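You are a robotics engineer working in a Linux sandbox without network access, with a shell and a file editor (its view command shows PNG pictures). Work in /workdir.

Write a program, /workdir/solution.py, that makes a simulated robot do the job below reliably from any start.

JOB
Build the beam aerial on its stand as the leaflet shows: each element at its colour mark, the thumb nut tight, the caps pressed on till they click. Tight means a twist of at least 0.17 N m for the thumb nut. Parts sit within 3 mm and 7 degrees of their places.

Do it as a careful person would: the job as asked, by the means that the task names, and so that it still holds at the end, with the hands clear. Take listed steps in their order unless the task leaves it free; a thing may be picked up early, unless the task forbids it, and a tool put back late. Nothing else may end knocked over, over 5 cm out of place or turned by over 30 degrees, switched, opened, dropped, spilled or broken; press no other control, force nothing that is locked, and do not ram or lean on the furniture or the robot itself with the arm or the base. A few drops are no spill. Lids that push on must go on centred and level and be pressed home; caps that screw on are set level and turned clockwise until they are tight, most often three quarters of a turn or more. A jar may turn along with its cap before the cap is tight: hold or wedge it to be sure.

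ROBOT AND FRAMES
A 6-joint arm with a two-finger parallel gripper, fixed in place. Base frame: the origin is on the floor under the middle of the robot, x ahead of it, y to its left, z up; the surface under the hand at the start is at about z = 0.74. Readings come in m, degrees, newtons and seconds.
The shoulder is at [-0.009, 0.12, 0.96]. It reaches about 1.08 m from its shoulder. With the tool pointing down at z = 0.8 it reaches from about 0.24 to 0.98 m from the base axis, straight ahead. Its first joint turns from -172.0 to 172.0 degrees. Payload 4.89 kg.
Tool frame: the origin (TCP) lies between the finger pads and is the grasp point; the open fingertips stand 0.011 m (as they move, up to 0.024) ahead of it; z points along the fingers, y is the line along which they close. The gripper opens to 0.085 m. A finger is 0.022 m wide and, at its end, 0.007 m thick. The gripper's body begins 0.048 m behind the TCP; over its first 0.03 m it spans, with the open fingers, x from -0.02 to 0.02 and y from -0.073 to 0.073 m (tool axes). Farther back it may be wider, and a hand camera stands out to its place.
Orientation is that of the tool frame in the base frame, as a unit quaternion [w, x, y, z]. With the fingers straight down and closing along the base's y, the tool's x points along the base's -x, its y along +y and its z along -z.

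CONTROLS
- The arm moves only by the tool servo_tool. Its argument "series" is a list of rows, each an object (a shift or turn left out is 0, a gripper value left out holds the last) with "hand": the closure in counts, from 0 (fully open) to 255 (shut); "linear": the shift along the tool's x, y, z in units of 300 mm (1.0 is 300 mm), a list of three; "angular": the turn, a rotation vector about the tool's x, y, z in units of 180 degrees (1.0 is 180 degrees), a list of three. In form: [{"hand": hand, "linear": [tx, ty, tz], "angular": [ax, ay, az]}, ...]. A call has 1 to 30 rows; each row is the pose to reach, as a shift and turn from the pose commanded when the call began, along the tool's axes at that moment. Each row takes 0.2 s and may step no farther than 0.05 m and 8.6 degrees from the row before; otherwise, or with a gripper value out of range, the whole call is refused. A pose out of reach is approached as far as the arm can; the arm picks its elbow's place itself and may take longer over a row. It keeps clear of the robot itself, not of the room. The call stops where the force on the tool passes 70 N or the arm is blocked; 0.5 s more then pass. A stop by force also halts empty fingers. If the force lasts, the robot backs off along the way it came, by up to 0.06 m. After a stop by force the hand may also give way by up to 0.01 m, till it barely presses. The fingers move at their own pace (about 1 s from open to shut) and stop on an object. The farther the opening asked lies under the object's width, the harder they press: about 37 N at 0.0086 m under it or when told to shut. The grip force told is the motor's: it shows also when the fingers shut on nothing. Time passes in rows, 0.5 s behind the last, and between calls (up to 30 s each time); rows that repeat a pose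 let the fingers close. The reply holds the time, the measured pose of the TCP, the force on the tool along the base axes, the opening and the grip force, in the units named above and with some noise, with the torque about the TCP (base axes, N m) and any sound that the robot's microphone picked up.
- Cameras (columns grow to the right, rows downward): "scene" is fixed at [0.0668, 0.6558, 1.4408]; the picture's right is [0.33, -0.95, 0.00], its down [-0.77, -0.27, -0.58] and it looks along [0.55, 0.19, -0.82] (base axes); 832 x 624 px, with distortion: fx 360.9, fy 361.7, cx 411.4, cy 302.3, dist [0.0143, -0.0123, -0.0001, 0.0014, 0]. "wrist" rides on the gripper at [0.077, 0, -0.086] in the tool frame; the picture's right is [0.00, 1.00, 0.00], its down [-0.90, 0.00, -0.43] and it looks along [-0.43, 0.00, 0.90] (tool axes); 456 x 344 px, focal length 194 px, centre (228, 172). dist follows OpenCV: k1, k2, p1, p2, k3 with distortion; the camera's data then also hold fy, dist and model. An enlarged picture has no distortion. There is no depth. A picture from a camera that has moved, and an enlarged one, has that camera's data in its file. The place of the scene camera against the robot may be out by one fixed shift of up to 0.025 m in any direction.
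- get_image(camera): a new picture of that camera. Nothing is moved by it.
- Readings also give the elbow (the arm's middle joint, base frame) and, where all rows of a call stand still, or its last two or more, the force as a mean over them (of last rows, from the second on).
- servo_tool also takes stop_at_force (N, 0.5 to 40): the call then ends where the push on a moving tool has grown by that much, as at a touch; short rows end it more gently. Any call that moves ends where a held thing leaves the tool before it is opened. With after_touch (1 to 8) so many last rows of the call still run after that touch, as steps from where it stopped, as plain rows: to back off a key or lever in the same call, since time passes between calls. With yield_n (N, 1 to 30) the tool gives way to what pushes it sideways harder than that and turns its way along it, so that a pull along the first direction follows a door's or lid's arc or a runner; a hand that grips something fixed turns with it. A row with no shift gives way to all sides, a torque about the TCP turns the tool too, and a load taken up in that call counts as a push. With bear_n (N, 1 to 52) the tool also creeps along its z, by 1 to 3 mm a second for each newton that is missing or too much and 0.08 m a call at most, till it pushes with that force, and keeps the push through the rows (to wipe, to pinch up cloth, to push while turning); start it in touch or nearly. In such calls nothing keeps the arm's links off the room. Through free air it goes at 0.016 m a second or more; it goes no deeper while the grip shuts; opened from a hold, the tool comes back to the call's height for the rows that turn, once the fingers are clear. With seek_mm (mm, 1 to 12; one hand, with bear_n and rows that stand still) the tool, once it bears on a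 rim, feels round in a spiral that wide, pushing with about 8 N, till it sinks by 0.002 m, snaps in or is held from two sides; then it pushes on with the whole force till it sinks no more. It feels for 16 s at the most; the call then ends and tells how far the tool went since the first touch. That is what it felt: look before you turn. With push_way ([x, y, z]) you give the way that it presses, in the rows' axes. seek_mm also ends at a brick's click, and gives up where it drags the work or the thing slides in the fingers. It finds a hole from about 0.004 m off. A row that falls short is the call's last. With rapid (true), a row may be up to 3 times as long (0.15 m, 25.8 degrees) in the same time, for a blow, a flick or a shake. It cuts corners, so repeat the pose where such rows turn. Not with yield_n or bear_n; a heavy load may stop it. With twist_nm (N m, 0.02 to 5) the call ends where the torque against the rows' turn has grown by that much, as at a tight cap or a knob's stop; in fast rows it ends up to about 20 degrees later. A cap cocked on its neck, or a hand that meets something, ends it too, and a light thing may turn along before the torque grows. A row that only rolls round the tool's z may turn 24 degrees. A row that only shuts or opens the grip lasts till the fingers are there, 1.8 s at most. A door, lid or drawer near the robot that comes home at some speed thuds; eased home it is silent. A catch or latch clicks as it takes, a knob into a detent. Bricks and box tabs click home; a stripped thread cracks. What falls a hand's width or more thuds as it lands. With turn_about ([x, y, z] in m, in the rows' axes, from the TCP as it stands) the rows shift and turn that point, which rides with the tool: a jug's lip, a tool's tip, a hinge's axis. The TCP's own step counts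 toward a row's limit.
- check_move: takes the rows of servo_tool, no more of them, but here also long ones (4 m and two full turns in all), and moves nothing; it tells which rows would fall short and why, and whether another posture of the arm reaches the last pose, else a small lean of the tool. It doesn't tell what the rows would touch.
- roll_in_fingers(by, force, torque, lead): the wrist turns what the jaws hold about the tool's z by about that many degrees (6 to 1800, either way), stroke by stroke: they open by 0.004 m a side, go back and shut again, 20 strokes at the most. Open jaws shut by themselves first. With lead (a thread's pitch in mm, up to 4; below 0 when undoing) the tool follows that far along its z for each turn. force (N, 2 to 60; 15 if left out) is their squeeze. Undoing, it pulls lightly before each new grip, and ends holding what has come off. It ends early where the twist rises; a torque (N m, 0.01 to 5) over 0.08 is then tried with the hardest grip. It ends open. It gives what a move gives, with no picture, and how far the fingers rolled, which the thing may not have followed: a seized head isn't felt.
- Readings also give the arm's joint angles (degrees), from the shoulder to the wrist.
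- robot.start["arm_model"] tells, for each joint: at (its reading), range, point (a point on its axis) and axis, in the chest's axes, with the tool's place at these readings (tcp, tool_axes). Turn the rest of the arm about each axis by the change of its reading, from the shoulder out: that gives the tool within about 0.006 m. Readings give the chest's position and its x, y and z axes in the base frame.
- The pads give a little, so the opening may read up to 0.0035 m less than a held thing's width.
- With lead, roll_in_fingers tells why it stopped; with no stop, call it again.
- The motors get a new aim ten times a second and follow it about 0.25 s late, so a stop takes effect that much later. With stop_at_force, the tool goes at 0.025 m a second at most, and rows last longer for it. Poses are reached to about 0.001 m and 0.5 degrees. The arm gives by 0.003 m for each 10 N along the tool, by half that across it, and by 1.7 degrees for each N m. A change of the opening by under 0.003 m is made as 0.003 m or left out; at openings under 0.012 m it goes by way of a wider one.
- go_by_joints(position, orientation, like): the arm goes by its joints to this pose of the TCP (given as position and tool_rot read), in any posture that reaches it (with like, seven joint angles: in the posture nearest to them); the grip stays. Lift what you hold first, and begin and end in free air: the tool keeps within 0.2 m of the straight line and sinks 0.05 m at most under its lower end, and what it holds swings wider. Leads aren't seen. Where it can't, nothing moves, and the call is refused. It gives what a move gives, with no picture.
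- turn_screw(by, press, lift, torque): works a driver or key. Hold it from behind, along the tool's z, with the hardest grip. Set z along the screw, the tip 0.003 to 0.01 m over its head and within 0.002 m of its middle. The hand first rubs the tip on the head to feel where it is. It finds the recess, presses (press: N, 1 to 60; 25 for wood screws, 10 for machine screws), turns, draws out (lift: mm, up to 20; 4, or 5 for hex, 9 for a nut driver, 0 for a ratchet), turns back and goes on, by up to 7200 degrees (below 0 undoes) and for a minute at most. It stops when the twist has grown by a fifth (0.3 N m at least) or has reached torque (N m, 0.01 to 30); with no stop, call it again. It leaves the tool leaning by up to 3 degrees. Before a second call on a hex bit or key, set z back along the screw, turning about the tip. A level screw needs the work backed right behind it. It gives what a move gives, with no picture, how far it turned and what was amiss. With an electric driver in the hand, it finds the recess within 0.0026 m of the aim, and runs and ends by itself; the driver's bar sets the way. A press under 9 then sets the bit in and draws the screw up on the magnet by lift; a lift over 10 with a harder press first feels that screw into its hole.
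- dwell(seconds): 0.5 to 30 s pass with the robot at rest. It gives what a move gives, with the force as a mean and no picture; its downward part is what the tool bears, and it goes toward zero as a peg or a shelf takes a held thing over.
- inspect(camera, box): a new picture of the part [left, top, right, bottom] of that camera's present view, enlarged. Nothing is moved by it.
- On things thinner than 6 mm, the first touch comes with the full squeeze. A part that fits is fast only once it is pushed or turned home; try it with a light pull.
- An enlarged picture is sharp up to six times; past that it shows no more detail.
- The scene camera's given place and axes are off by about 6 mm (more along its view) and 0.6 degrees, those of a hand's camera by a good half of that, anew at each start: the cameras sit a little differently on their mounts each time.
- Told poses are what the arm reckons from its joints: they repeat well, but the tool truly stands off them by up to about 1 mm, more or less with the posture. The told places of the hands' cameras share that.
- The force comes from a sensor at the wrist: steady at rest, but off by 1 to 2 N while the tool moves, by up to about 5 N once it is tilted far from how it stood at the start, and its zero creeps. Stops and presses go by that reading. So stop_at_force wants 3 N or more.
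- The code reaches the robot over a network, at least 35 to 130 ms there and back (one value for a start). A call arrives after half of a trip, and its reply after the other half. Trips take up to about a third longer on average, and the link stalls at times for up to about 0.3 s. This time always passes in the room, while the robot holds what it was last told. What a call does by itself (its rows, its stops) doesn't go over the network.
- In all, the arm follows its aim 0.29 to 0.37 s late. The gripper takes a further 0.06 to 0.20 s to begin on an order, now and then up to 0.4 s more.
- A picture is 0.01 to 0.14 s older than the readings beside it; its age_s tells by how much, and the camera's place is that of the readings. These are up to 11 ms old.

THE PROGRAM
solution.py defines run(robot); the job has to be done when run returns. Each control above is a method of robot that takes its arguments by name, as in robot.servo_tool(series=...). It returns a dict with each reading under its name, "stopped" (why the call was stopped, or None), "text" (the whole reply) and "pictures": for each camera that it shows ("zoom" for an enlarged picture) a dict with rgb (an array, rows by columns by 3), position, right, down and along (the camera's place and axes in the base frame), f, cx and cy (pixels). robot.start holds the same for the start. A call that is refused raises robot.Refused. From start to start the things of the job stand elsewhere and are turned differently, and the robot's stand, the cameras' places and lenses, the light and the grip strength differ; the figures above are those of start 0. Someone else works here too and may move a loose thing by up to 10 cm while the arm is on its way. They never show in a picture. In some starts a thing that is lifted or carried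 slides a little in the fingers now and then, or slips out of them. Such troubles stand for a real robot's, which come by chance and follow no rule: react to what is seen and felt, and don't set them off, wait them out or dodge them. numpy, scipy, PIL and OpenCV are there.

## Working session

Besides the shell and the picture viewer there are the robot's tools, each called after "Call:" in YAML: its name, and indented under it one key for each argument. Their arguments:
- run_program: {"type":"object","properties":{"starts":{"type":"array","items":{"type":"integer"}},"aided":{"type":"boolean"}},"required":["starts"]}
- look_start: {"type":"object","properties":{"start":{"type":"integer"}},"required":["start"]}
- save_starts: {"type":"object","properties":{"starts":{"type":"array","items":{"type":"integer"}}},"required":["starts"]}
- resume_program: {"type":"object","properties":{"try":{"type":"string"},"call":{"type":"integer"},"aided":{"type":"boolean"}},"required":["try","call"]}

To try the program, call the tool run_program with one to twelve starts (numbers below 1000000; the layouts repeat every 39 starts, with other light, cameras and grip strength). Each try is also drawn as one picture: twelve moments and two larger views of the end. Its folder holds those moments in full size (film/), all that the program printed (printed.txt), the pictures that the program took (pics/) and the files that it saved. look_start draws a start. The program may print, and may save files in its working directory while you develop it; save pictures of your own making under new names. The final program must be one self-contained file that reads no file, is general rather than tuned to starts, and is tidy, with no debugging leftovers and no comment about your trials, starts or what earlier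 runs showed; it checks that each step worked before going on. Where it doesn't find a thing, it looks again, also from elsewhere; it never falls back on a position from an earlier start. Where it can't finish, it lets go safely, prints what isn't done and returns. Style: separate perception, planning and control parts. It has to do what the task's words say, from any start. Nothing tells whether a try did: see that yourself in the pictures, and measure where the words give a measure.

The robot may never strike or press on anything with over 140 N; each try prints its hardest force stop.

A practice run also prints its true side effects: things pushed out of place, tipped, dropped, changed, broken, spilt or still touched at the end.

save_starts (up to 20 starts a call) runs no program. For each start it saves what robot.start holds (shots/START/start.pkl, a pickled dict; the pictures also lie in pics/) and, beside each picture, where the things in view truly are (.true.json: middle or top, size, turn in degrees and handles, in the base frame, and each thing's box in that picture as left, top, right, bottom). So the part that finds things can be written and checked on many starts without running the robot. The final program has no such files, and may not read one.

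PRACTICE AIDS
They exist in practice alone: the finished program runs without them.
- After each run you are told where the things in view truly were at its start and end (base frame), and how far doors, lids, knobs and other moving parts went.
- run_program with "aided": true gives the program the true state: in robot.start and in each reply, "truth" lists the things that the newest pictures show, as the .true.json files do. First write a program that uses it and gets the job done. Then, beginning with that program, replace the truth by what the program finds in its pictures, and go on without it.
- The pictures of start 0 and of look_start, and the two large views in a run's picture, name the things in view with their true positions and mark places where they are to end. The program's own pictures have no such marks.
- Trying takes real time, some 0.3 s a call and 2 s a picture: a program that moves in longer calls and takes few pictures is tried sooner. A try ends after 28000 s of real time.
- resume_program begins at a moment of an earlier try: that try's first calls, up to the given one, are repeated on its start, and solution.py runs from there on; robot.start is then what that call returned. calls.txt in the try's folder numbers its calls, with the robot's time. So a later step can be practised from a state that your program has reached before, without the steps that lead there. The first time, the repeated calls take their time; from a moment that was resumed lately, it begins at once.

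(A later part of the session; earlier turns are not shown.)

```bash
cd /workdir; ls; ls w w/src; wc -l w/src/*; cat w/final.py; cat w/build.sh
```

```text
__pycache__
pics
runs
shots
solution.py
start0
w
w:
allth.pkl
base.py
bench.py
bench2.py
build.sh
calls.py
corr.pkl
dev.py
dims.py
dims2.py
e1.py
ed.py
exp_boom.py
exp_drop.py
exp_finish.py
exp_jam.py
exp_nut.py
exp_rod.py
exp_slip.py
exp_survey.py
exp_tumble.py
final.py
final_v1.py
fit0.py
hooks.py
lay.png
lay.py
lg.sh
m0.png
m16.png
m24.png
m32.png
m8.png
mont.py
o1.png
o1.txt
o2.png
o2.txt
ortho.py
showshots.py
slides.py
src
src_old1
src_old2
src_old3
stand.pkl
t1.py
t10.py
t11.py
t12.py
t2.py
t20.py
t21.py
t22.py
t23.py
t24.py
t25.py
t26.py
t27.py
t28.py
t29.py
t3.py
t30.py
t31.py
t32.py
t33.py
t34.py
t35.py
t4.py
t5.py
t6.py
t7.py
t8.py
t9.py
tm.py
tt.py
v.png
v2.png

w/src:
a_geometry.py
b_parts.py
c_fit.py
d_survey.py
e_planning.py
f_control.py
g_job.py
   206 w/src/a_geometry.py
   153 w/src/b_parts.py
   313 w/src/c_fit.py
   448 w/src/d_survey.py
   482 w/src/e_planning.py
   116 w/src/f_control.py
   521 w/src/g_job.py
  2239 total
# builds the final solution.py: the sources without the development traces
import ast, glob, re, sys
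text = "".join(open(p).read() for p in sorted(glob.glob("/workdir/w/src/[a-z]_*.py")))
text = "".join(l for l in text.splitlines(True) if not re.match(r"\s*(for sight in sights: )?trace\(", l))
assert "trace(" not in text
open(sys.argv[1] if len(sys.argv) > 1 else "/workdir/solution.py", "w").write(text)
tree = ast.parse(text)
for n, l in enumerate(text.splitlines(), 1):
    if len(l) > 120 or l != l.rstrip(): print("line", n, len(l))
loads = [n.id for n in ast.walk(tree) if isinstance(n, ast.Name) and isinstance(n.ctx, ast.Load)]
attrs = [n.attr for n in ast.walk(tree) if isinstance(n, ast.Attribute) and isinstance(n.ctx, ast.Load)]
for n in ast.walk(tree):
    if isinstance(n, (ast.FunctionDef, ast.ClassDef)) and n.name not in loads + attrs and not n.name.startswith("__"): print("unused def", n.name)
    if isinstance(n, ast.alias) and (n.asname or n.name) not in loads: print("unused import", n.name)
    if isinstance(n, ast.Attribute) and isinstance(n.ctx, ast.Store) and n.attr not in attrs: print("unused attr", n.attr)
    if isinstance(n, ast.FunctionDef):
        used = {m.id for m in ast.walk(n) if isinstance(m, ast.Name) and isinstance(m.ctx, ast.Load)}
        for m in ast.walk(n):
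            if isinstance(m, ast.Name) and isinstance(m.ctx, ast.Store) and m.id not in used and m.id != "_": print("unused local", n.name, m.id)
        for a in n.args.args:
            if a.arg not in used and a.arg not in ("self", "cls"): print("unused arg", n.name, a.arg)
    if isinstance(n, ast.ClassDef):
        for m in n.body:
            if isinstance(m, ast.AnnAssign) and m.target.id not in attrs: print("unused field", n.name, m.target.id)
for n in tree.body:
    if isinstance(n, ast.Assign):
        for m in ast.walk(n.targets[0]):
            if isinstance(m, ast.Name) and m.id not in loads: print("unused global", m.id)
print(len(text.splitlines()), "lines")
#!/bin/sh
cd /workdir; cat w/src/[a-z]_*.py w/hooks.py $1 > solution.py; python -m py_compile solution.py && wc -l solution.py
```

```bash
cd /workdir; cat w/src/g_job.py
```

```text
# =============================================================================
# The job
# =============================================================================

TABLE_GUESS = 0.74
OVERVIEW = (0.55, 0.48, 22)     # radius, height over the table and outward lean of the tool
NEAR_VIEW = (0.72, 0.38, -5)
STATIONS = [(0, NEAR_VIEW), (-28, NEAR_VIEW), (-30, OVERVIEW), (30, OVERVIEW), (28, NEAR_VIEW)]
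MORE_STATIONS = [(14, (0.8, 0.33, 5)), (-14, (0.8, 0.33, 5)), (-40, (0.78, 0.33, 5)), (-45, (0.55, 0.38, -10)),
                 (0, (0.55, 0.3, 10)), (45, (0.55, 0.38, -10)), (40, (0.78, 0.33, 5))]
TOP_VIEWS = [(0, 0), (0, 20), (90, 0), (-90, 0), (0, 40)]                                      # roll, lean
SIDE_VIEWS = [(0, 0), (-90, 0), (90, 0), (0, -25), (0, 25), (-90, 28), (90, 28), (0, 45)]
CALIBRATION_VIEWS = [(0.22, 0, 0), (0.22, -65, 0), (0.22, -130, 0), (0.25, -90, 28), (0.25, 0, 25), (0.25, 90, 28),
                     (0.22, 130, 0), (0.22, 65, 0), (0.24, 0, -25), (0.35, 0, 0)]     # distance, roll, lean

TWISTS = (0.32, 0.32, 0.32, 0.32, 0.22)     # newton metres on the thumb nut; the last is for fingers that slip
PITCH = 1.25                    # of its thread, millimetres
PRESSES = (16, 26, 36)          # newtons on a cap, one after the other till it clicks
TOUCH = 6                       # newtons at which a feeling move ends
HOME = 3.5 * MM                 # a part that stands less high over its seat hangs on nothing
MOST_STEPS = 25                 # for one seat
MOST_SEARCHES = 3               # of the whole table, for one seat
MOST_KNOCKS = 3                 # in the whole job


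class GiveUp(Exception):
    """The job can't be finished."""


@dataclass(eq=False)
class Seat:
    """A place on the aerial: so far along the boom and so high over the table (millimetres)."""
    kind: Kind
    pin: float
    height: float
    part: Part = None           # what is on the pin
    grasp: Grasp = None         # with which it was brought
    goal: np.ndarray = None     # its pose on the seat, the way round that it was brought
    clicks: int = 0             # how many had been heard before it came
    presses: int = 0
    searches: int = 0
    tight: bool = False
    done: bool = False

    def __str__(self):
        return self.kind.name + (f" on pin {PINS.index(self.pin) + 1}" if self.pin in PINS else "")


class Workplace:
    """Gets the hand about, and keeps the scene up to date."""

    def __init__(self, robot):
        self.arm = Arm(robot)
        self.camera = Camera(robot, self.arm)
        self.kinematics = Kinematics(robot.start)
        self.scene = self.planner = self.azimuth = None
        self.held = self.grasp = None       # the part in the hand, and how it is held
        self.lost_at = None                 # the kind of part that has just gone missing, and where
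        self.scans = []                     # what the camera has seen of the table since then
        self.knocks = 0

    # ---- getting about ----

    def station(self, azimuth, view, level):
        radius, height, lean = view
        position = np.r_[(self.kinematics.base + radius * heading(azimuth))[:2], level + height]
        return self.kinematics.tool(position, apply(turn(Z, azimuth) @ turn(Y, -lean), -Z), 0)

    def load(self):
        return shape_boxes(self.held.kind.shape).at(self.grasp.held) if self.held else None

    def try_to_go(self, goal):
        obstacles = self.planner.obstacles(self.held)
        path = self.planner.path(self.arm.aim, goal, self.arm.opening / MM, obstacles, self.load())
        if path:
            self.arm.travel(path)
        return bool(path)

    def go(self, goal):
        if not self.try_to_go(goal):
            raise Setback("there is no clear way")

    def viewpoints(self, point, distance, ways):
        """Brings the camera before a point, in turn in each of these (roll, lean) ways that has room."""
        for roll, lean in ways:
            if self.try_to_go(self.kinematics.looking_at(point, self.camera.mounting.on_tool, distance, roll, lean)):
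                yield roll

    def look_at(self, point, distance):
        if next(self.viewpoints(point, distance, TOP_VIEWS), None) is None:
            raise Setback("there is no place to look from")

    def get_clear(self):
        """Frees the hand where a setback has left it against something, or close to it."""
        if self.arm.is_jammed():
            self.knocks += 1
            if self.held:
                self.arm.set_jaws(self.grasp.opening)
                self.note_loss()
            self.arm.feel(self.arm.aim @ shift(z=-STAND_OFF), 2 * TOUCH)
        elif self.held and self.arm.opening < 2 * MM:
            self.note_loss()
        obstacles = self.planner.obstacles(self.held)
        if self.planner.clearance(self.arm.aim, self.arm.opening / MM, obstacles, self.load()) < 3 * MM:
            self.arm.feel(shift(z=STAND_OFF) @ self.arm.aim, 2 * TOUCH)

    # ---- looking round ----

    def overlook(self, azimuth):
        """Goes to the high view of the table, by a way that passes over everything on it."""
        above = self.station(bearing(place(self.arm.aim) - self.kinematics.base), OVERVIEW, TABLE_GUESS)
        self.arm.travel(self.kinematics.between(self.arm.aim, above)
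                        + self.kinematics.between(above, self.station(azimuth, OVERVIEW, TABLE_GUESS)))

    def find_stand(self):
        """Finds the stand and the leaflet, and calibrates the camera on the stand."""
        start = bearing(place(self.arm.tool) - self.kinematics.base)
        self.arm.set_jaws(85)
        for swing in (0, 35, -35, 70, -70, 105, -105):
            self.overlook(np.clip(start + swing, -140, 140))
            if (stand := find_stand(self.camera, TABLE_GUESS)) is not None:
                break
        else:
            raise Setback("the stand isn't to be seen")
        self.azimuth = bearing(place(stand) - self.kinematics.base)
        self.overlook(self.azimuth)
        self.take_stock(stand)
        shots, column = [], place(stand) + 0.05 * Z
        for distance, roll, lean in CALIBRATION_VIEWS:
            goal = self.kinematics.looking_at(column, self.camera.mounting.on_tool, distance, roll, lean)
            if self.try_to_go(goal):
                self.arm.follow([goal])
                shots.append((self.arm.tool, self.camera.enlarge(apply(stand, STAND.box_corners()), 0.012)))
        if len(shots) < 5:
            raise Setback("the camera can't get round the stand")
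        mounting, stand, support = calibrate(shots, stand, self.arm.opening)
        trace("calibrated", len(shots), place(stand), bearing(stand[:3, 0]), support, mounting.drift, place(mounting.correction), mounting.lens)
        if support < CONFIRMED:
            raise Setback("the stand doesn't show clearly")
        self.camera.mounting = mounting
        self.go(self.station(self.azimuth, OVERVIEW, self.scene.level))
        self.take_stock(stand)

    def take_stock(self, stand):
        view = self.camera.whole()
        self.scene = Scene(stand, find_leaflet(view, stand))
        self.planner = Planner(self.kinematics, self.scene)
        self.scene.map.read(view, view.silhouette(self.scene.things() + self.scene.paper()))
        trace("leaflet", view=view, items=self.scene.paper()[:1] + self.scene.things())

    def survey(self, stations, wanted=None):
        """Scans the table from these stations; with `wanted`, only till no part of that kind is missing."""
        for swing, view in stations:
            if wanted and wanted not in self.scene.missing():
                return
            if self.try_to_go(self.station(self.azimuth + swing, view, self.scene.level)):
                self.scan()

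    def scan(self):
        self.arm.set_jaws(85)
        self.scans.append(scan(self.camera, self.scene))

    def hunt(self, kind):
        """Looks closely, from several sides, at what the last scans show of a part that lies on something."""
        for lump in lumps(self.scene, kind, self.scans)[:4] if kind in self.scene.missing() else ():
            trace("lump", kind.name, lump.centre, lump.along, lump.length, lump.votes)
            distance = 0.2 + kind.shape.sides.max() / 3
            views = [view_of_lump(self.camera, kind, lump)
                     for _ in itertools.islice(self.viewpoints(lump.centre, distance, SIDE_VIEWS), 3)]
            if len(views) > 1 and (part := recognise_perched(self.scene, kind, lump, views)):
                self.scene.parts.append(part)
                if kind not in self.scene.missing():
                    return

    def search(self, kind, stations):
        self.survey(stations, kind)
        self.hunt(kind)

    def prepare(self):
        for tries_left in (2, 1, 0):
            try:
                self.find_stand()
                break
            except Setback:
                if not tries_left:
                    raise
        self.survey(STATIONS)
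        for kind in self.scene.missing():
            self.survey(MORE_STATIONS, kind)
        self.planner.note_furniture()
        for kind in self.scene.missing():
            self.hunt(kind)
        trace("scene", scene=self.scene, planner=self.planner, mounting=self.camera.mounting)

    def strike(self, part, point):
        """Takes a part off the scene that isn't where it was thought to be."""
        self.scene.parts.remove(part)
        self.lost_at, self.scans = (part.kind, np.r_[point[:2], self.scene.level]), []

    def note_loss(self):
        self.strike(self.held, place(self.arm.tool))
        self.held = None

    def look_round(self):
        """Looks for the part that has just gone missing: near by first, then all over the table."""
        (kind, point), self.lost_at = self.lost_at, None
        self.look_at(point, 0.36)
        self.scan()
        self.search(kind, STATIONS)

    def look_again(self, part, reach=0.008):
        if (where := measure_lying(self.camera, self.scene, part, reach)) is None:
            self.scene.refuted.append(part)
            self.strike(part, part.middle)
            raise Setback(f"the {part.kind.name} isn't where it was")
        part.pose = where


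class Handler(Workplace):
    """Takes parts and puts them down."""

    def approach(self, part, choose):
        """Brings the hand before a part, for the grasp that `choose` gives once the part is measured from there."""
        for looks in range(5):
            if (grasp := choose()) is None:
                return None
            stand_off = grasp.tool @ shift(z=-STAND_OFF)
            self.arm.set_jaws(grasp.opening)
            if looks and is_close(self.arm.aim, stand_off, 4 * MM, 4):
                return grasp
            trace("grasp", part.kind.name, grasp.width, grasp.cost, grasp.mounts, grasp.rights, grasp.tool[:3, 2], self.kinematics.roll(grasp.tool))
            with self.planner.noting_failure(grasp):
                self.go(stand_off)
            self.look_again(part)
        raise Setback(f"the {part.kind.name} doesn't lie still")

    def close_on(self, part, grasp):
        """From the stand-off, grips a part; the fingers must shut to its width."""
        with self.planner.noting_failure(grasp):
            self.arm.travel([grasp.tool @ shift(z=-0.025)])
            self.arm.trim(0.7 * MM)
            if not self.arm.feel(grasp.tool, TOUCH) or is_close(self.arm.tool, grasp.tool, 2.5 * MM, 2):
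                self.arm.set_jaws(0)
                if self.arm.grips(grasp):
                    self.held, self.grasp = part, grasp
                    return
            self.arm.set_jaws(grasp.opening)
            self.arm.back_off(STAND_OFF)
            if not part.mounted:
                self.strike(part, part.middle)
            raise Setback(f"the fingers didn't get round the {part.kind.name}")

    def pick_up(self, part, grasp):
        self.close_on(part, grasp)
        held, support = measure_gripped(self.camera, self.scene, part, grasp.tool @ grasp.held)
        if support > CONFIRMED:
            self.grasp = replace(grasp, held=held)
        if grasp.direct:
            with self.planner.noting_failure(grasp):
                self.arm.back_off(STAND_OFF)

    def let_go(self, where):
        self.arm.set_jaws(self.grasp.opening)
        self.held.pose, self.held.perched, self.held = where, False, None
        self.arm.back_off(STAND_OFF)

    def put_down(self, grasp):
        """Leaves the held part on a free place, as upright as this grasp allows; failing that, where it was."""
        part = self.held
        for placing in filter(None, (self.planner.on_table(part, grasp), Placing(grasp.tool @ grasp.held, 0.0, 0.0))):
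            tool = placing.pose @ inverse(grasp.held)
            trace("put down", part.kind.name, place(placing.pose), placing.pose[2, 2], placing.drop, tool[:3, 2])
            part.parked = not is_close(tool, grasp.tool, MM, 1)
            if self.try_to_go(shift(z=placing.drop + 0.02) @ tool if part.parked else tool @ shift(z=-STAND_OFF)):
                break
        else:
            raise Setback("there is no clear way")
        if not part.parked:
            self.planner.failed_grasps.append(grasp.tool)
        self.arm.feel(shift(z=placing.drop or -MM) @ tool, TOUCH - 1)
        self.let_go(placing.pose)
        self.look_again(part, 0.012)

    def relocate(self, part):
        """Puts a part where it is easier to get at, turned toward upright. Tells whether that could be begun."""
        grasp = self.approach(part, lambda: self.planner.to_move(part, self.arm.aim, self.planner.obstacles(part)))
        if grasp:
            self.pick_up(part, grasp)
            self.put_down(grasp)
        return grasp is not None


class Builder(Handler):
    """Fills the aerial's seats in the leaflet's order."""

    def __init__(self, robot):
        super().__init__(robot)
        self.seats = [Seat(BOOM, 0, BOOM_SEAT), Seat(NUT, 0, BOOM_TOP),
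                      *(Seat(SADDLE, pin, SADDLE_SEAT) for pin in PINS),
                      *(Seat(kind, pin, ELEMENT_SEAT) for pin, kind in zip(PINS, ELEMENTS.values())),
                      *(Seat(CAP, pin, CAP_SEAT) for pin in PINS)]
        self.marks = None       # the colours beside the pins, once they have been read

    def pose_of(self, seat):
        return self.scene.seat_pose(seat.pin, seat.height)

    # ---- one part ----

    def check_hold(self, planned):
        """Measures how the carried part sits between the pads; one that sits badly is a setback."""
        held, support = measure_carried(self.camera, self.scene, self.held, self.grasp.held)
        if support > CONFIRMED:
            self.grasp = replace(self.grasp, held=held)
        if support < CONFIRMED or not is_close(held, planned.held, 5.5 * MM, 6) or not self.arm.grips(planned):
            raise Setback("it has shifted in the fingers")

    def lower(self, seat, where, seek):
        """Lowers the held part on to its seat, which shows at `where`. Tells whether it went on."""
        hand = inverse(self.grasp.held)
        tool = where @ hand
        drop = self.planner.drop_for(seat.goal @ hand, self.grasp, self.planner.obstacles(self.held))
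        if drop is None:
            raise Setback("the fingers have no room at the seat")
        highest = tool[2, 3] + drop + HOME + (STUD_TOP - BOOM_TOP) * MM * (seat.kind is NUT)
        bottom = shift(z=drop if drop > MM else -2 * MM) @ tool
        self.arm.feel(bottom, TOUCH)
        if seek and self.arm.tool[2, 3] > highest:
            self.arm.seek()
            self.arm.feel(shift(z=bottom[2, 3] - self.arm.aim[2, 3]) @ self.arm.aim, TOUCH)
        trace("down", seat, drop / MM, (place(self.arm.tool) - place(tool)) / MM, self.arm.force)
        return self.arm.tool[2, 3] < highest

    def mount(self, seat):
        """Carries the held part over its seat, lines it up by sight and puts it on."""
        part = self.held
        placing = self.planner.on_seat(part.kind, self.grasp, self.pose_of(seat), self.planner.obstacles(part))
        if placing is None:
            raise Setback("the hand has no room at the seat")
        seat.goal, seat.clicks, seat.presses = placing.pose, self.arm.clicks, 0
        entry = (PIN_TOP if seat.pin else STUD_TOP) + 4 - seat.height
        hover = shift(z=(PIN_TOP + 13 - seat.height) * MM) @ seat.goal @ inverse(self.grasp.held)
        self.go(hover)
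        for attempt in range(3):
            self.check_hold(seat.grasp)
            carried = part.kind.shape, self.arm.tool @ self.grasp.held
            where = measure_seat(self.camera, self.scene, seat.goal, [carried])
            self.arm.travel([shift(z=entry * MM) @ where @ inverse(self.grasp.held)])
            self.arm.trim(0.45 * MM)
            if self.lower(seat, where, seek=attempt > 0):
                return self.send_home(seat, where)
            self.arm.slide((hover[2, 3] - self.arm.aim[2, 3]) * Z)
        raise Setback("it doesn't go on")

    def send_home(self, seat, where):
        """Fastens the held part that is on its pin, lets go of it and looks at how it sits."""
        seat.part, self.held.mounted = self.held, True
        try:
            if seat.kind is NUT:
                seat.tight = self.tighten(where @ inverse(seat.grasp.held))
            elif seat.kind is CAP:
                force, seat.presses = PRESSES[seat.presses], seat.presses + 1
                self.arm.feel(shift(z=-(4 + 0.3 * force) * MM) @ where @ inverse(self.grasp.held), force)
        finally:
            self.let_go(seat.goal)
        self.inspect(seat, where)

    def tighten(self, tool):
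        """Runs the nut down its thread; `tool` is the hand's pose at the end. Tells whether it came tight."""
        for twist in TWISTS:
            height = self.arm.tool[2, 3] - tool[2, 3]
            rolled = self.arm.roll(by=1800, force=25, torque=twist, lead=PITCH)
            trace("rolled", rolled, (place(self.arm.tool) - place(tool)) / MM, self.arm.stopped)
            if self.arm.stopped:
                return "rose to the torque" in self.arm.stopped
            height = max(1.5 * MM, height - rolled / 360 * PITCH * MM)
            self.arm.travel([pose(place(tool) + height * Z, self.arm.aim[:3, :3])])
        return False

    def inspect(self, seat, where):
        """Looks from near by whether the part on a pin is there and home. Gives its pose."""
        part = seat.part
        found, support = measure_on_pin(self.camera, self.scene, part, where)
        if support < CONFIRMED:
            seat.part = None
            self.strike(part, place(where))
            raise Setback("it isn't on its pin")
        sits = found[2, 3] - where[2, 3] < HOME
        fast = {NUT: seat.tight, CAP: self.arm.clicks > seat.clicks}.get(seat.kind, True)
        part.pose, seat.done = seat.goal if sits else found, sits and fast
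        return where if sits else found

    def finish(self, seat):
        """Takes hold again of a part that is on its pin but not home: to fasten it, or to put it on anew."""
        part, hand = seat.part, inverse(seat.grasp.held)
        self.arm.set_jaws(seat.grasp.opening)
        self.go(part.pose @ hand @ shift(z=-STAND_OFF))
        where = measure_seat(self.camera, self.scene, seat.goal)
        found = self.inspect(seat, where)
        if seat.done:
            return
        if seat.presses == len(PRESSES):
            raise GiveUp(f"the {seat} doesn't click")
        self.close_on(part, replace(seat.grasp, tool=found @ hand))
        if seat.kind is CAP or (seat.kind is NUT and not seat.tight):
            return self.send_home(seat, where)
        if seat.kind is NUT:
            self.unscrew()
        seat.part, seat.tight, part.mounted = None, False, False
        self.arm.slide(STAND_OFF * Z)
        self.mount(seat)

    def unscrew(self):
        """Takes off a nut that has bound before it was down."""
        for _ in range(4):
            self.arm.roll(by=-1800, force=25, lead=-PITCH)
            if "come off" in self.arm.stopped:
                return
        self.let_go(self.held.pose)
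        raise GiveUp("the thumb nut is stuck")

    def fetch(self, seat):
        """Mounts the handiest loose part, or takes a step toward making one handy."""
        def choose(part):
            return (self.planner.to_mount(part, self.pose_of(seat), self.arm.aim)
                    or self.planner.to_move(part, self.arm.aim, self.planner.obstacles(part)))

        def trouble(part):
            return not part.is_upright, flat_distance(part.middle, place(self.scene.stand))

        parts = sorted(self.scene.loose(seat.kind), key=trouble)
        for part in parts:
            if grasp := self.approach(part, functools.partial(choose, part)):
                self.pick_up(part, grasp)
                seat.grasp = grasp
                return self.mount(seat) if grasp.mounts else self.put_down(grasp)
        if not any(self.relocate(other) for part in parts for other in self.planner.neighbours(part)):
            raise GiveUp(f"the {seat.kind.name} lies where the hand can't get at it")

    def in_the_way(self):
        """The loose parts that would be hard to get at, by the time that they are needed, where they lie now."""
        seats = [seat for seat in self.seats if not seat.done]
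        for part in self.scene.loose():
            last = max((index for index, seat in enumerate(seats) if seat.kind is part.kind), default=0)
            coming = [(seat.kind.shape, self.pose_of(seat)) for seat in seats[:last]]
            if not part.parked and self.planner.gets_hemmed_in(part, coming):
                yield part

    # ---- the whole ----

    def study_boom(self):
        """Measures the boom as it is clamped, and gives each element the pin with its colour mark."""
        boom = self.scene.boom()
        for _ in self.viewpoints(boom.middle, 0.26, TOP_VIEWS):
            where, self.marks = measure_boom(self.camera, self.scene)
            if self.marks:
                boom.pose = pose(place(boom.pose), where[:3, :3])
                for seat, colour in zip((seat for seat in self.seats if seat.height == ELEMENT_SEAT), self.marks):
                    seat.kind = ELEMENTS[colour]
                return
        raise Setback("the marks on the boom don't show")

    def advance(self, seat):
        """Takes the next step that this seat needs."""
        self.get_clear()
        if self.knocks == MOST_KNOCKS:
            raise GiveUp("the hand keeps meeting something that it doesn't see")
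        if self.held:
            self.put_down(self.grasp)
        elif self.lost_at:
            self.look_round()
        elif seat.part:
            self.finish(seat)
        elif seat.kind is SADDLE and not self.marks:
            self.study_boom()
        elif not self.scene.loose(seat.kind):
            if seat.searches == MOST_SEARCHES:
                raise GiveUp(f"the {seat.kind.name} isn't to be found")
            seat.searches, self.scans = seat.searches + 1, []
            self.search(seat.kind, STATIONS + MORE_STATIONS)
        elif not (seat.kind.is_long and any(self.relocate(part) for part in self.in_the_way())):
            self.fetch(seat)

    def fill(self, seat):
        for _ in range(MOST_STEPS):
            if seat.done:
                return
            try:
                self.advance(seat)
            except Setback as setback:
                print(f"{seat}: {setback}; trying again")
                trace("SETBACK", seat, setback)
        if not seat.done:
            raise GiveUp(f"the {seat} took too many tries")

    def build(self):
        for seat in self.seats:
            self.fill(seat)

    def withdraw(self):
        """Puts down what is still held, and takes the hand up and away."""
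        for _ in range(3 if self.planner else 0):
            with contextlib.suppress(Setback):
                self.get_clear()
                if self.held:
                    self.put_down(self.grasp)
                return self.go(self.station(self.azimuth, OVERVIEW, self.scene.level))


def run(robot):
    builder = Builder(robot)
    try:
        builder.prepare()
        builder.build()
    except Exception as reason:     # whatever the cause, the hand still has to let go safely
        print(f"Stopping: {reason}.")
        trace("GIVE UP", reason)
    builder.withdraw()
    undone = [str(seat) for seat in builder.seats if not seat.done]
    print("Not done: " + ", ".join(undone) if undone else "The aerial is built.")
```

```bash
cd /workdir; cat w/src/e_planning.py
```

```text
# =============================================================================
# Planning: reach, clearance, grasps and paths
# =============================================================================

class Boxes:
    """A set of boxes, each with its own pose and half sides."""

    def __init__(self, frames, halves):
        self.frames, self.halves = np.reshape(frames, (-1, 4, 4)), np.reshape(halves, (-1, 3))

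    @classmethod
    def round(cls, solids, margin=0.0):
        low, high = (np.array([end(solid.corners, axis=0) for solid in solids]) for end in (np.min, np.max))
        return cls([pose(middle) for middle in (low + high) / 2], (high - low) / 2 + margin)

    @classmethod
    def bar(cls, start, end, side, radius):
        along = unit(end - start)
        return cls(pose((start + end) / 2, np.c_[along, side, np.cross(along, side)]),
                   (np.linalg.norm(end - start) / 2 + radius, radius, radius))

    @classmethod
    def join(cls, sets):
        return cls(np.concatenate([boxes.frames for boxes in sets]), np.concatenate([boxes.halves for boxes in sets]))

    def at(self, where):
        return Boxes(where @ self.frames, self.halves)

    def without_first(self):
        return Boxes(self.frames[1:], self.halves[1:])

    def gap(self, other, enough=0.02):
        """The least distance between the two sets (never overrated), up to `enough`."""
        apart = other.frames[None, :, :3, 3] - self.frames[:, None, :3, 3]
        outside = np.abs(np.einsum("ijk,jkl->ijl", apart, other.frames[:, :3, :3])) - other.halves
        mine, theirs = np.nonzero(outside.max(axis=2) < np.linalg.norm(self.halves, axis=1)[:, None] + enough)
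        if not len(mine):
            return enough
        first, second = (frames[:, :3, :3].transpose(0, 2, 1) for frames in (self.frames[mine], other.frames[theirs]))
        crossed = np.cross(first[:, :, None], second[:, None]).reshape(-1, 9, 3)
        axes = unit(np.concatenate([first, second, crossed], axis=1))
        gaps = np.abs(axes @ apart[mine, theirs, :, None])
        for sides, halves in ((first, self.halves[mine]), (second, other.halves[theirs])):
            gaps -= np.abs(axes @ sides.transpose(0, 2, 1)) @ halves[:, :, None]
        gaps[np.linalg.norm(axes, axis=2) < 0.5] = -1.0
        return min(enough, float(gaps.max(axis=1).min()))


@functools.lru_cache(maxsize=None)
def shape_boxes(shape):
    return Boxes.round(shape.solids)


@functools.lru_cache(maxsize=None)
def hand_boxes(opening):
    return Boxes.round(fingers(opening) + HAND_BODY)


class Kinematics:
    """The arm's build, read from the robot's own model, and its posture for a pose of the tool."""

    def __init__(self, start):
        model = start["arm_model"]
        points = np.array(model["point"]) + start["chest position"]
        axes = np.array(model["axis"])
        self.base = points[0]
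        self.upper_arm = np.linalg.norm(np.cross(points[3] - points[1], axes[1]))
        self.forearm = np.linalg.norm(np.cross(points[4] - points[3], axes[1]))
        self.side_step = (points[5] - points[0]) @ axes[1]
        self.wrist_link = abs((points[6] - points[5]) @ axes[5])
        self.hand_length = (np.array(model["tcp"]) + start["chest position"] - points[5]) @ axes[6]
        self.roll_limit = model["range"][6][1] - 4

    def wrist(self, position, axis):
        """The wrist's centre, the elbow's axis and the way from the wrist back along its last link."""
        centre = position - self.hand_length * axis
        slant = np.arcsin(min(1.0, self.side_step / flat_distance(centre, self.base)))
        left = heading(bearing(centre - self.base) - np.degrees(slant) + 90)
        return centre, left, unit(np.cross(left, axis))

    def roll(self, tool):
        """The last joint's angle; at zero the camera is on the robot's side of the hand."""
        back = self.wrist(place(tool), tool[:3, 2])[2]
        return float(np.degrees(np.arctan2(np.cross(back, tool[:3, 0]) @ tool[:3, 2], back @ tool[:3, 0])))

    def tool(self, position, axis, roll):
        back = self.wrist(position, axis)[2]
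        return pose(position, np.c_[back, np.cross(axis, back), axis]) @ turn(Z, roll)

    def links(self, tool):
        """Roomy boxes round the wrist and the forearm, or None where the arm can't take this pose."""
        centre, left, back = self.wrist(place(tool), tool[:3, 2])
        bend = centre + self.wrist_link * back
        end = bend - self.side_step * left
        span = np.linalg.norm(end - self.base)
        if not 0.2 < span < self.upper_arm + self.forearm - 0.012 or abs(self.roll(tool)) > self.roll_limit:
            return None
        outward = (end - self.base) / span
        along = (span ** 2 + self.upper_arm ** 2 - self.forearm ** 2) / (2 * span)
        elbow = self.base + along * outward + np.sqrt(self.upper_arm ** 2 - along ** 2) * np.cross(outward, left)
        if (elbow - self.base) @ np.cross(left, Z) < -0.09:
            return None     # leaning back, the upper arm would meet the robot's body
        return Boxes.join([Boxes.bar(centre, bend, left, 0.064), Boxes.bar(bend, end, back, 0.064),
                           Boxes.bar(end, elbow, left, 0.068)])

    def coordinates(self, tool):
        """A pose as radius, azimuth and height, the roll that it would have if it stood upright, and its lean."""
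        down = -tool[2, :3]
        lean = unit(np.cross(down, Z)) * np.arccos(np.clip(down[2], -1, 1))
        roll = self.roll(tool)
        roll += wrap(self.roll(tool @ screw(np.r_[0, 0, 0, -lean])) - roll)
        return np.r_[flat_distance(place(tool), self.base), bearing(place(tool) - self.base), tool[2, 3], roll, lean]

    def from_coordinates(self, values):
        radius, azimuth, height, roll = values[:4]
        position = np.r_[(self.base + radius * heading(azimuth))[:2], height]
        return self.tool(position, -Z, roll) @ screw(np.r_[0, 0, 0, values[4:]])

    def between(self, start, end):
        """Poses from one to the other in short steps, round the base and within the last joint's range."""
        first = self.coordinates(start)
        change = self.coordinates(end) - first
        turning = abs(change[1]) + abs(change[3]) + np.degrees(np.linalg.norm(change[4:]))
        count = int(max(np.linalg.norm(place(end) - place(start)) / 0.03, turning / 6)) + 1
        return [self.from_coordinates(first + change * k / count) for k in range(1, count + 1)]

    def drawn_in(self, tool, distance, straighten):
        """This pose, so much nearer to the robot."""
        radius, azimuth, height, roll, *lean = self.coordinates(tool)
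        return self.from_coordinates([radius - distance, azimuth, height, roll, *np.multiply(lean, not straighten)])

    def looking_at(self, point, camera, distance, roll, lean):
        """The tool's pose that has this point in the middle of the picture; it leans outward by `lean`."""
        axis = np.sin(np.radians(lean)) * heading(bearing(point - self.base)) - np.cos(np.radians(lean)) * Z
        tool = self.tool(point, axis, roll)
        return pose(point - apply(tool @ camera, distance * Z)) @ tool


STAND_OFF = 0.045           # the hand stops this far from a part before it takes it
SPARE = 10                  # millimetres that the jaws open beyond a part's width
TIP_ROOM = 2 * MM           # between the fingertips and the table
MOST_DROP = 4.5 * MM        # a part may be let go this far over the table
LATTICE = 0.01              # the step of the search for a way out of a tight place
OVER_ALL = 0.16             # at this height over the table, hand and load are above the aerial
GENTLE_LEANS = (0, -12, 12)                             # above zero, the camera is on the hand's upper side
LEANS = (*GENTLE_LEANS, -24, 24, -35, 35, 45, 55, 65)   # from 55 to -35, a part makes a quarter turn
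AERIAL = Shape([block((-176, 162), (-86, 86), (0, 120))], spacing=50.0)     # the room that it takes, stand's frame


@dataclass
class Grasp:
    """A way to take a part."""
    tool: np.ndarray            # the hand's pose
    held: np.ndarray            # the part's pose in the hand
    width: float
    cost: float
    give: float = 0.0           # by so much the jaws may shut under the width
    direct: bool = True         # the hand can back straight off with the part
    mounts: bool = False        # it goes straight on to its seat
    rights: bool = False        # it can be put down more upright than it lay

    @property
    def opening(self):
        return round(self.width + SPARE)


@dataclass
class Placing:
    """Where a part is to end, and how far over that the hand has to let go of it."""
    pose: np.ndarray
    drop: float
    cost: float


def cheapest(options, complete):
    """The best of the options that `complete` accepts; completing one can only add to its cost."""
    best = None
    for option in sorted(options, key=lambda option: option.cost):
        if best and option.cost >= best.cost:
            break
        if (done := complete(option)) and (not best or done.cost < best.cost):
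            best = done
    return best


def grasps_across(frame, across, centre, grip, leans, floor):
    """The grasps of a part at this pose whose pads close on this point along this line, and stay above the floor."""
    down = unit(across * across[2] - Z)
    for lean in leans:
        tool = pose(centre, np.c_[np.cross(across, down), across, down]) @ turn(Y, lean)
        for aside in (-3, 0, 3, 5, 7) if abs(lean) > 20 else (0,):
            room = (centre[2] - floor - TIP_ROOM) / MM - (11 - aside) * abs(tool[2, 0])
            bite = min(grip.bite, room / -tool[2, 2])
            if bite >= grip.least_bite:
                hand = tool @ shift(aside * np.sign(lean) * MM, 0, (bite - fingertips(grip.width)) * MM)
                cost = grip.cost + abs(lean) / 8 + abs(aside) / 7 + 2 * (1 - bite / grip.bite) + 8 * abs(across[2])
                yield Grasp(hand, inverse(hand) @ frame, grip.width, cost)


def square_grasps(part, grips, leans):
    """The grasps with the pads square to a part; on the table they close level."""
    floor = apply(part.pose, part.kind.shape.corners)[:, 2].min()
    for twin, grip, side in itertools.product(part.kind.twins, grips, SIDES):
        frame = part.pose @ turn(Z, twin)
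        across, centre = side * frame[:3, grip.across], apply(frame, np.multiply(grip.centre, MM))
        repeated = side < 0 and 180 in part.kind.twins and grip.across != 2
        if abs(across[2]) < (0.72 if part.perched else 0.14) and not repeated:
            yield from grasps_across(frame, across, centre, grip, leans, floor)


def rough_grasps(part):
    """The grasps of a small part from any side, by its middle or just by its top; it may swivel as the pads close."""
    corners = apply(part.pose, part.kind.shape.corners)
    floor, top = corners[:, 2].min(), corners[:, 2].max()
    for degrees in () if part.kind.is_long else range(0, 360, 10):
        across = heading(degrees)
        if part.kind is SADDLE and abs(across @ part.pose[:3, 2]) > 0.4:
            continue        # a finger would wedge in its channel
        spread = (corners - part.middle) @ across
        middle, width = part.middle + across * (spread.max() + spread.min()) / 2, np.ptp(spread) / MM
        by_middle = middle, Grip(width, (), 0, 5)
        by_top = np.r_[middle[:2], top - 3 * MM], Grip(width, (), 0, 2.5, 3)
        for centre, grip in (by_middle, by_top):
            for grasp in grasps_across(part.pose, across, centre, grip, LEANS, floor):
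                yield replace(grasp, give=width - part.kind.shape.sides.min() / MM)


def fits_round(shape, grasp):
    """Whether the fingers, open and nearly shut, stay clear of the part that they take."""
    points = apply(grasp.held, shape.points[::2])
    return all(solid.distance(points).min() > 1.2 * MM
               for opening in (grasp.opening, round(grasp.width + 3.4)) for solid in fingers(opening))


def best_attitude(kind, grasp):
    """The most upright way to leave a part that is held like this, about the origin; or None."""
    corners = np.vstack([solid.corners for solid in fingers(round(grasp.width)) + HAND_BODY])
    attitudes = [attitude @ turn(Z, twin) for attitude in kind.attitudes for twin in kind.twins]
    options = []
    for attitude in [pose(rotation=(grasp.tool @ grasp.held)[:3, :3])] if grasp.give else attitudes:
        up = grasp.held[:3, :3] @ attitude[2, :3]
        if up[2] < -0.4 and abs(up[1]) < 0.15:
            where = resting(kind, attitude, (0, 0), 0, 0)
            drop = max(0.0, TIP_ROOM - apply(where @ inverse(grasp.held), corners)[:, 2].min())
            if drop <= MOST_DROP:
                options.append(Placing(where, drop, 20 * (1 - attitude[2, 2]) + 0.4 * drop / MM + 3 * abs(up[0])))
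    return min(options, key=lambda option: option.cost, default=None)


class Planner:
    """Finds grasps, places and paths that keep clear of all that the scene holds."""

    def __init__(self, kinematics, scene):
        self.kinematics, self.scene = kinematics, scene
        self.table, self.furniture = None, []
        self.failed_grasps = []

    def note_furniture(self):
        """Takes from the map the table's extent, the wall behind it and whatever is bulky on it."""
        top, halves = self.table = self.scene.map.top()
        long_sides = [top @ turn(Z, 90 * halves.argmin() + half) @ shift(halves.min() + 0.11) for half in (0, 180)]
        wall = max(long_sides, key=lambda side: flat_distance(place(side), self.kinematics.base))
        self.furniture = [Boxes(wall, (0.1, 2.0, 2.0))]
        self.furniture += [Boxes(where, (*(halves + 0.015), 0.14))
                           for where, halves in self.scene.map.bulky(self.scene.things())]

    def obstacles(self, without=None, extra=()):
        """Boxes round all that is in the way; the table's is the first."""
        table = Boxes(shift(z=self.scene.level - 0.5), (3.0, 3.0, 0.5))
        paper = [Boxes.round(shape.solids, 0.005).at(where) for shape, where in self.scene.paper()]
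        things = [shape_boxes(shape).at(where) for shape, where in [*self.scene.things(without), *extra]]
        return Boxes.join([table, *paper, *self.furniture, *things])

    def clearance(self, tool, opening, obstacles, load=None):
        """How clear the arm, the hand and a load (boxes in the tool's frame) are; -1 out of reach."""
        links = self.kinematics.links(tool)
        if links is None:
            return -1.0
        carried = [load.at(tool)] if load else []
        return Boxes.join([links, hand_boxes(round(opening)).at(tool), *carried]).gap(obstacles)

    def strain(self, tool, clearance=1.0):
        """What speaks against a pose: little room, and the last joint near its end."""
        return 2.0 * max(0.0, 1 - clearance / 0.008) + (self.kinematics.roll(tool) / 150) ** 2

    # ---- paths ----

    def way_up(self, start, height, room):
        """Poses that lead from the start up to this height, round whatever is overhead; or None.

        `room` gives the clearance of a pose. Where that is small, the poses lie closer together.
        """
        least = np.clip(room(start) - 2 * MM, -5 * MM, 3 * MM)
        queue, visited = [(0.0, 0.0, ((0, 0, 0),))], {}
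        while queue and len(visited) < 2500:
            _, cost, cells = heapq.heappop(queue)
            if cells[-1] in visited:
                continue
            tool = pose(np.multiply(cells[-1], LATTICE)) @ start
            visited[cells[-1]] = tool, (gap := room(tool))
            if gap < max(least, min(MM, least + 1.5 * MM * (len(cells) - 1))):
                continue
            if tool[2, 3] > height - LATTICE / 2:
                return [visited[cell][0] for k, cell in enumerate(cells)
                        if k % 3 == 0 or cell == cells[-1] or visited[cell][1] < 0.015]
            for move in itertools.product((0, 1, -1), (0, 1, -1), (0, 1)):
                cell = tuple(np.add(cells[-1], move))
                further = cost + np.linalg.norm(move) + 4 * max(0.0, 1 - gap / 0.01)
                heapq.heappush(queue, (further - 3 * cell[2], further, (*cells, cell)))
        return None

    def path(self, start, goal, opening, obstacles, load=None):
        """Poses that lead up from the start, across and down to the goal, or None."""
        arm = self.kinematics
        room = functools.partial(self.clearance, opening=opening, obstacles=obstacles, load=load)
        if room(goal) < 0.002:
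            return None
        for rise in (0, 0.03, 0.07, 0.12, 0.2, 0.3):
            height = max(start[2, 3], goal[2, 3]) + rise
            if not ((up := self.way_up(start, height, room)) and (down := self.way_up(goal, height, room))):
                return None
            for straighten, distance in itertools.product((False, True), (0, 0.1, 0.2)):
                stops = [up[-1], *(arm.drawn_in(end[-1], distance, straighten) for end in (up, down)), down[-1]]
                across = [step for first, second in zip(stops, stops[1:]) if not np.allclose(first, second, atol=1e-4)
                          for step in arm.between(first, second)]
                if all(room(step) >= 0.01 for step in across):
                    return [*up[1:], *across, *down[-2::-1]] or [goal]
        return None

    # ---- grasps ----

    @contextlib.contextmanager
    def noting_failure(self, grasp):
        try:
            yield
        except Setback:
            self.failed_grasps.append(grasp.tool)
            raise

    def ranked(self, grasps, hand):
        """These grasps; the one that the hand is set for is favoured, those that failed are shunned."""
        for grasp in grasps:
            failures = sum(is_close(tool, grasp.tool, 0.02, 8) for tool in self.failed_grasps)
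            change = min(angle_of(inverse(hand) @ grasp.tool) / 10, 1.5)
            yield replace(grasp, cost=grasp.cost + self.strain(grasp.tool) + change + 6 * failures)

    def workable(self, part, grasp, obstacles):
        """This grasp with the cost of tight room added, if the hand gets to the part and away with it."""
        raised = obstacles.without_first()
        if self.clearance(grasp.tool, grasp.opening, obstacles) < 0.7 * TIP_ROOM:
            return None
        way = [grasp.tool @ shift(z=-STAND_OFF * share) for share in (0, 0.25, 0.6, 1)]
        room = min(self.clearance(tool, opening, raised) for tool in way for opening in (grasp.opening, grasp.width))
        if room < 0.9 * TIP_ROOM or not fits_round(part.kind.shape, grasp):
            return None
        load = shape_boxes(part.kind.shape).at(grasp.held)
        gaps = [load.at(tool).gap(raised) for tool in way]
        direct = min(gaps) >= min(2.5 * MM, gaps[0] - 0.5 * MM) and gaps[-1] >= 2.5 * MM
        way_out = self.way_up(way[-1] if direct else way[0], self.scene.level + OVER_ALL,
                              functools.partial(self.clearance, opening=grasp.opening, obstacles=obstacles, load=load))
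        if way_out is None:
            return None
        detour = flat_distance(place(way_out[0]), place(way_out[-1]))
        eyes = [apply(tool, HAND_CAMERA) for tool in (way[0], way[-1])]
        target = apply(grasp.tool, (0, 0, 0.01))
        unseen = sum(Boxes.bar(eye, target, grasp.tool[:3, 1], 0.01).gap(raised) < 0 for eye in eyes)
        cost = 2.0 * max(0.0, 1 - room / 0.008) + 2.0 * unseen + detour / 0.02 + 4.0 * (not direct)
        return replace(grasp, cost=grasp.cost + cost, direct=direct)

    def to_mount(self, part, seat, hand):
        """The best grasp with which a part goes from where it lies to its seat, or None."""
        obstacles = self.obstacles(part)
        lying = shape_boxes(part.kind.shape).at(part.pose)
        if not part.is_upright or lying.gap(obstacles.without_first()) < 0.5 * MM:
            return None

        def complete(grasp):
            if (grasp := self.workable(part, grasp, obstacles)) and (
                    placing := self.on_seat(part.kind, grasp, seat, obstacles)):
                return replace(grasp, cost=grasp.cost + placing.cost, mounts=True)
            return None

        grasps = square_grasps(part, part.kind.grips, (0,) if part.kind is NUT else GENTLE_LEANS)
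        return cheapest(self.ranked(grasps, hand), complete)

    def to_move(self, part, hand, obstacles):
        """The best grasp with which a part can be put elsewhere, turned toward upright if need be; or None."""
        def complete(grasp):
            return self.workable(part, grasp, obstacles)

        attitudes, options = {}, []
        for grasp in self.ranked(square_grasps(part, part.kind.grips + part.kind.other_grips, LEANS), hand):
            key = tuple(grasp.held.round(4).flat)
            if key not in attitudes:
                attitudes[key] = best_attitude(part.kind, grasp)
            if attitude := attitudes[key]:
                options.append(replace(grasp, cost=grasp.cost + attitude.cost,
                                       rights=attitude.pose[2, 2] > part.pose[2, 2] + 0.5))
        return cheapest(options, complete) or cheapest(self.ranked(rough_grasps(part), hand), complete)

    def effort(self, part, obstacles):
        """The cost of taking a part from above."""
        def complete(grasp):
            return self.workable(part, replace(grasp, cost=grasp.cost + self.strain(grasp.tool)), obstacles)

        best = cheapest(square_grasps(part, part.kind.grips, GENTLE_LEANS), complete)
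        return best.cost if best else np.inf

    def gets_hemmed_in(self, part, coming):
        """Whether these (shape, pose) pairs, once they are there, make a loose part harder to get at."""
        if not any(shape.distance(apply(inverse(where), part.middle)) < 0.14 for shape, where in coming):
            return False
        now, later = (self.effort(part, self.obstacles(part, extra)) for extra in ((), coming))
        return not part.is_upright or later > min(now + 1.5, 10)

    def neighbours(self, part):
        """The other loose parts close to this one, the closest first."""
        own = shape_boxes(part.kind.shape).at(part.pose)
        gaps = {other: own.gap(shape_boxes(other.kind.shape).at(other.pose), 0.05)
                for other in self.scene.loose() if other is not part}
        return sorted((other for other, gap in gaps.items() if gap < 0.05), key=gaps.get)

    # ---- places ----

    def drop_for(self, tool, grasp, obstacles):
        """How far over this pose the fingers have room to let go, or None."""
        return next((drop for drop in np.arange(0, 6.1, 0.5) * MM
                     if all(self.clearance(shift(z=drop) @ tool, opening, obstacles) > 0.4 * MM
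                            for opening in (grasp.opening, grasp.width))), None)

    def on_seat(self, kind, grasp, seat, obstacles):
        """The best way round to put a part that is held like this on its seat, or None."""
        def complete(placing):
            tool = placing.pose @ inverse(grasp.held)
            room = min(self.clearance(shift(z=height) @ tool, grasp.opening, obstacles) for height in (0.03, 0.06))
            if room < 2.5 * MM or (drop := self.drop_for(tool, grasp, obstacles)) is None:
                return None
            return Placing(placing.pose, drop, self.strain(tool, room) + 0.3 * drop / MM)

        twins = [seat @ turn(Z, twin) for twin in kind.twins]
        return cheapest([Placing(twin, 0.0, self.strain(twin @ inverse(grasp.held))) for twin in twins], complete)

    def on_table(self, part, grasp):
        """A free place on the table, in easy reach and clear of the aerial, for a part that is held like this."""
        if not (attitude := best_attitude(part.kind, grasp)):
            return None
        now = self.obstacles(part)
        raised = now.without_first()
        later = self.obstacles(part, [] if part.kind is BOOM else [(AERIAL, self.scene.stand)])
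        corners = apply(attitude.pose, part.kind.shape.box_corners())

        def option(frame, margin):
            tool = shift(z=attitude.drop) @ frame @ attitude.pose @ inverse(grasp.held)
            column = Boxes(frame, corners.max(axis=0) + (margin, margin, 0.1))
            fits = (self.is_on_table(apply(frame, corners), 0.04) and column.gap(later.without_first()) > 0
                    and self.clearance(tool, grasp.opening, now) > 0.5 * TIP_ROOM
                    and all(self.clearance(tool @ shift(z=-back), grasp.opening, raised) > 0.012
                            for back in (0, STAND_OFF, 0.08)))
            return Placing(frame @ attitude.pose, attitude.drop, self.strain(tool)) if fits else None

        def is_handy(placing):
            parked = Part(part.kind, placing.pose)
            if parked.is_upright:
                return self.effort(parked, later) < 5
            return (onward := self.to_move(parked, grasp.tool, later)) is not None and onward.rights

        spots = self.scene.map.spots()
        radii = np.linalg.norm((spots - self.kinematics.base)[:, :2], axis=1)
        costs = np.linalg.norm(spots - part.middle, axis=1) + 4 * np.maximum(np.abs(radii - 0.66) - 0.12, 0)

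        def free_places():
            for margin, spot in itertools.product((0.04, 0.015), spots[np.argsort(costs)][:300]):
                options = filter(None, (option(pose(spot) @ turn(Z, degrees), margin) for degrees in range(0, 360, 20)))
                yield from sorted(options, key=lambda placing: placing.cost)[:6:2]

        return next(filter(is_handy, itertools.islice(free_places(), 120)), None) or next(free_places(), None)

    def is_on_table(self, points, margin):
        top, halves = self.table
        return (np.abs(apply(inverse(top), points)[..., :2]) < halves - margin).all()
```

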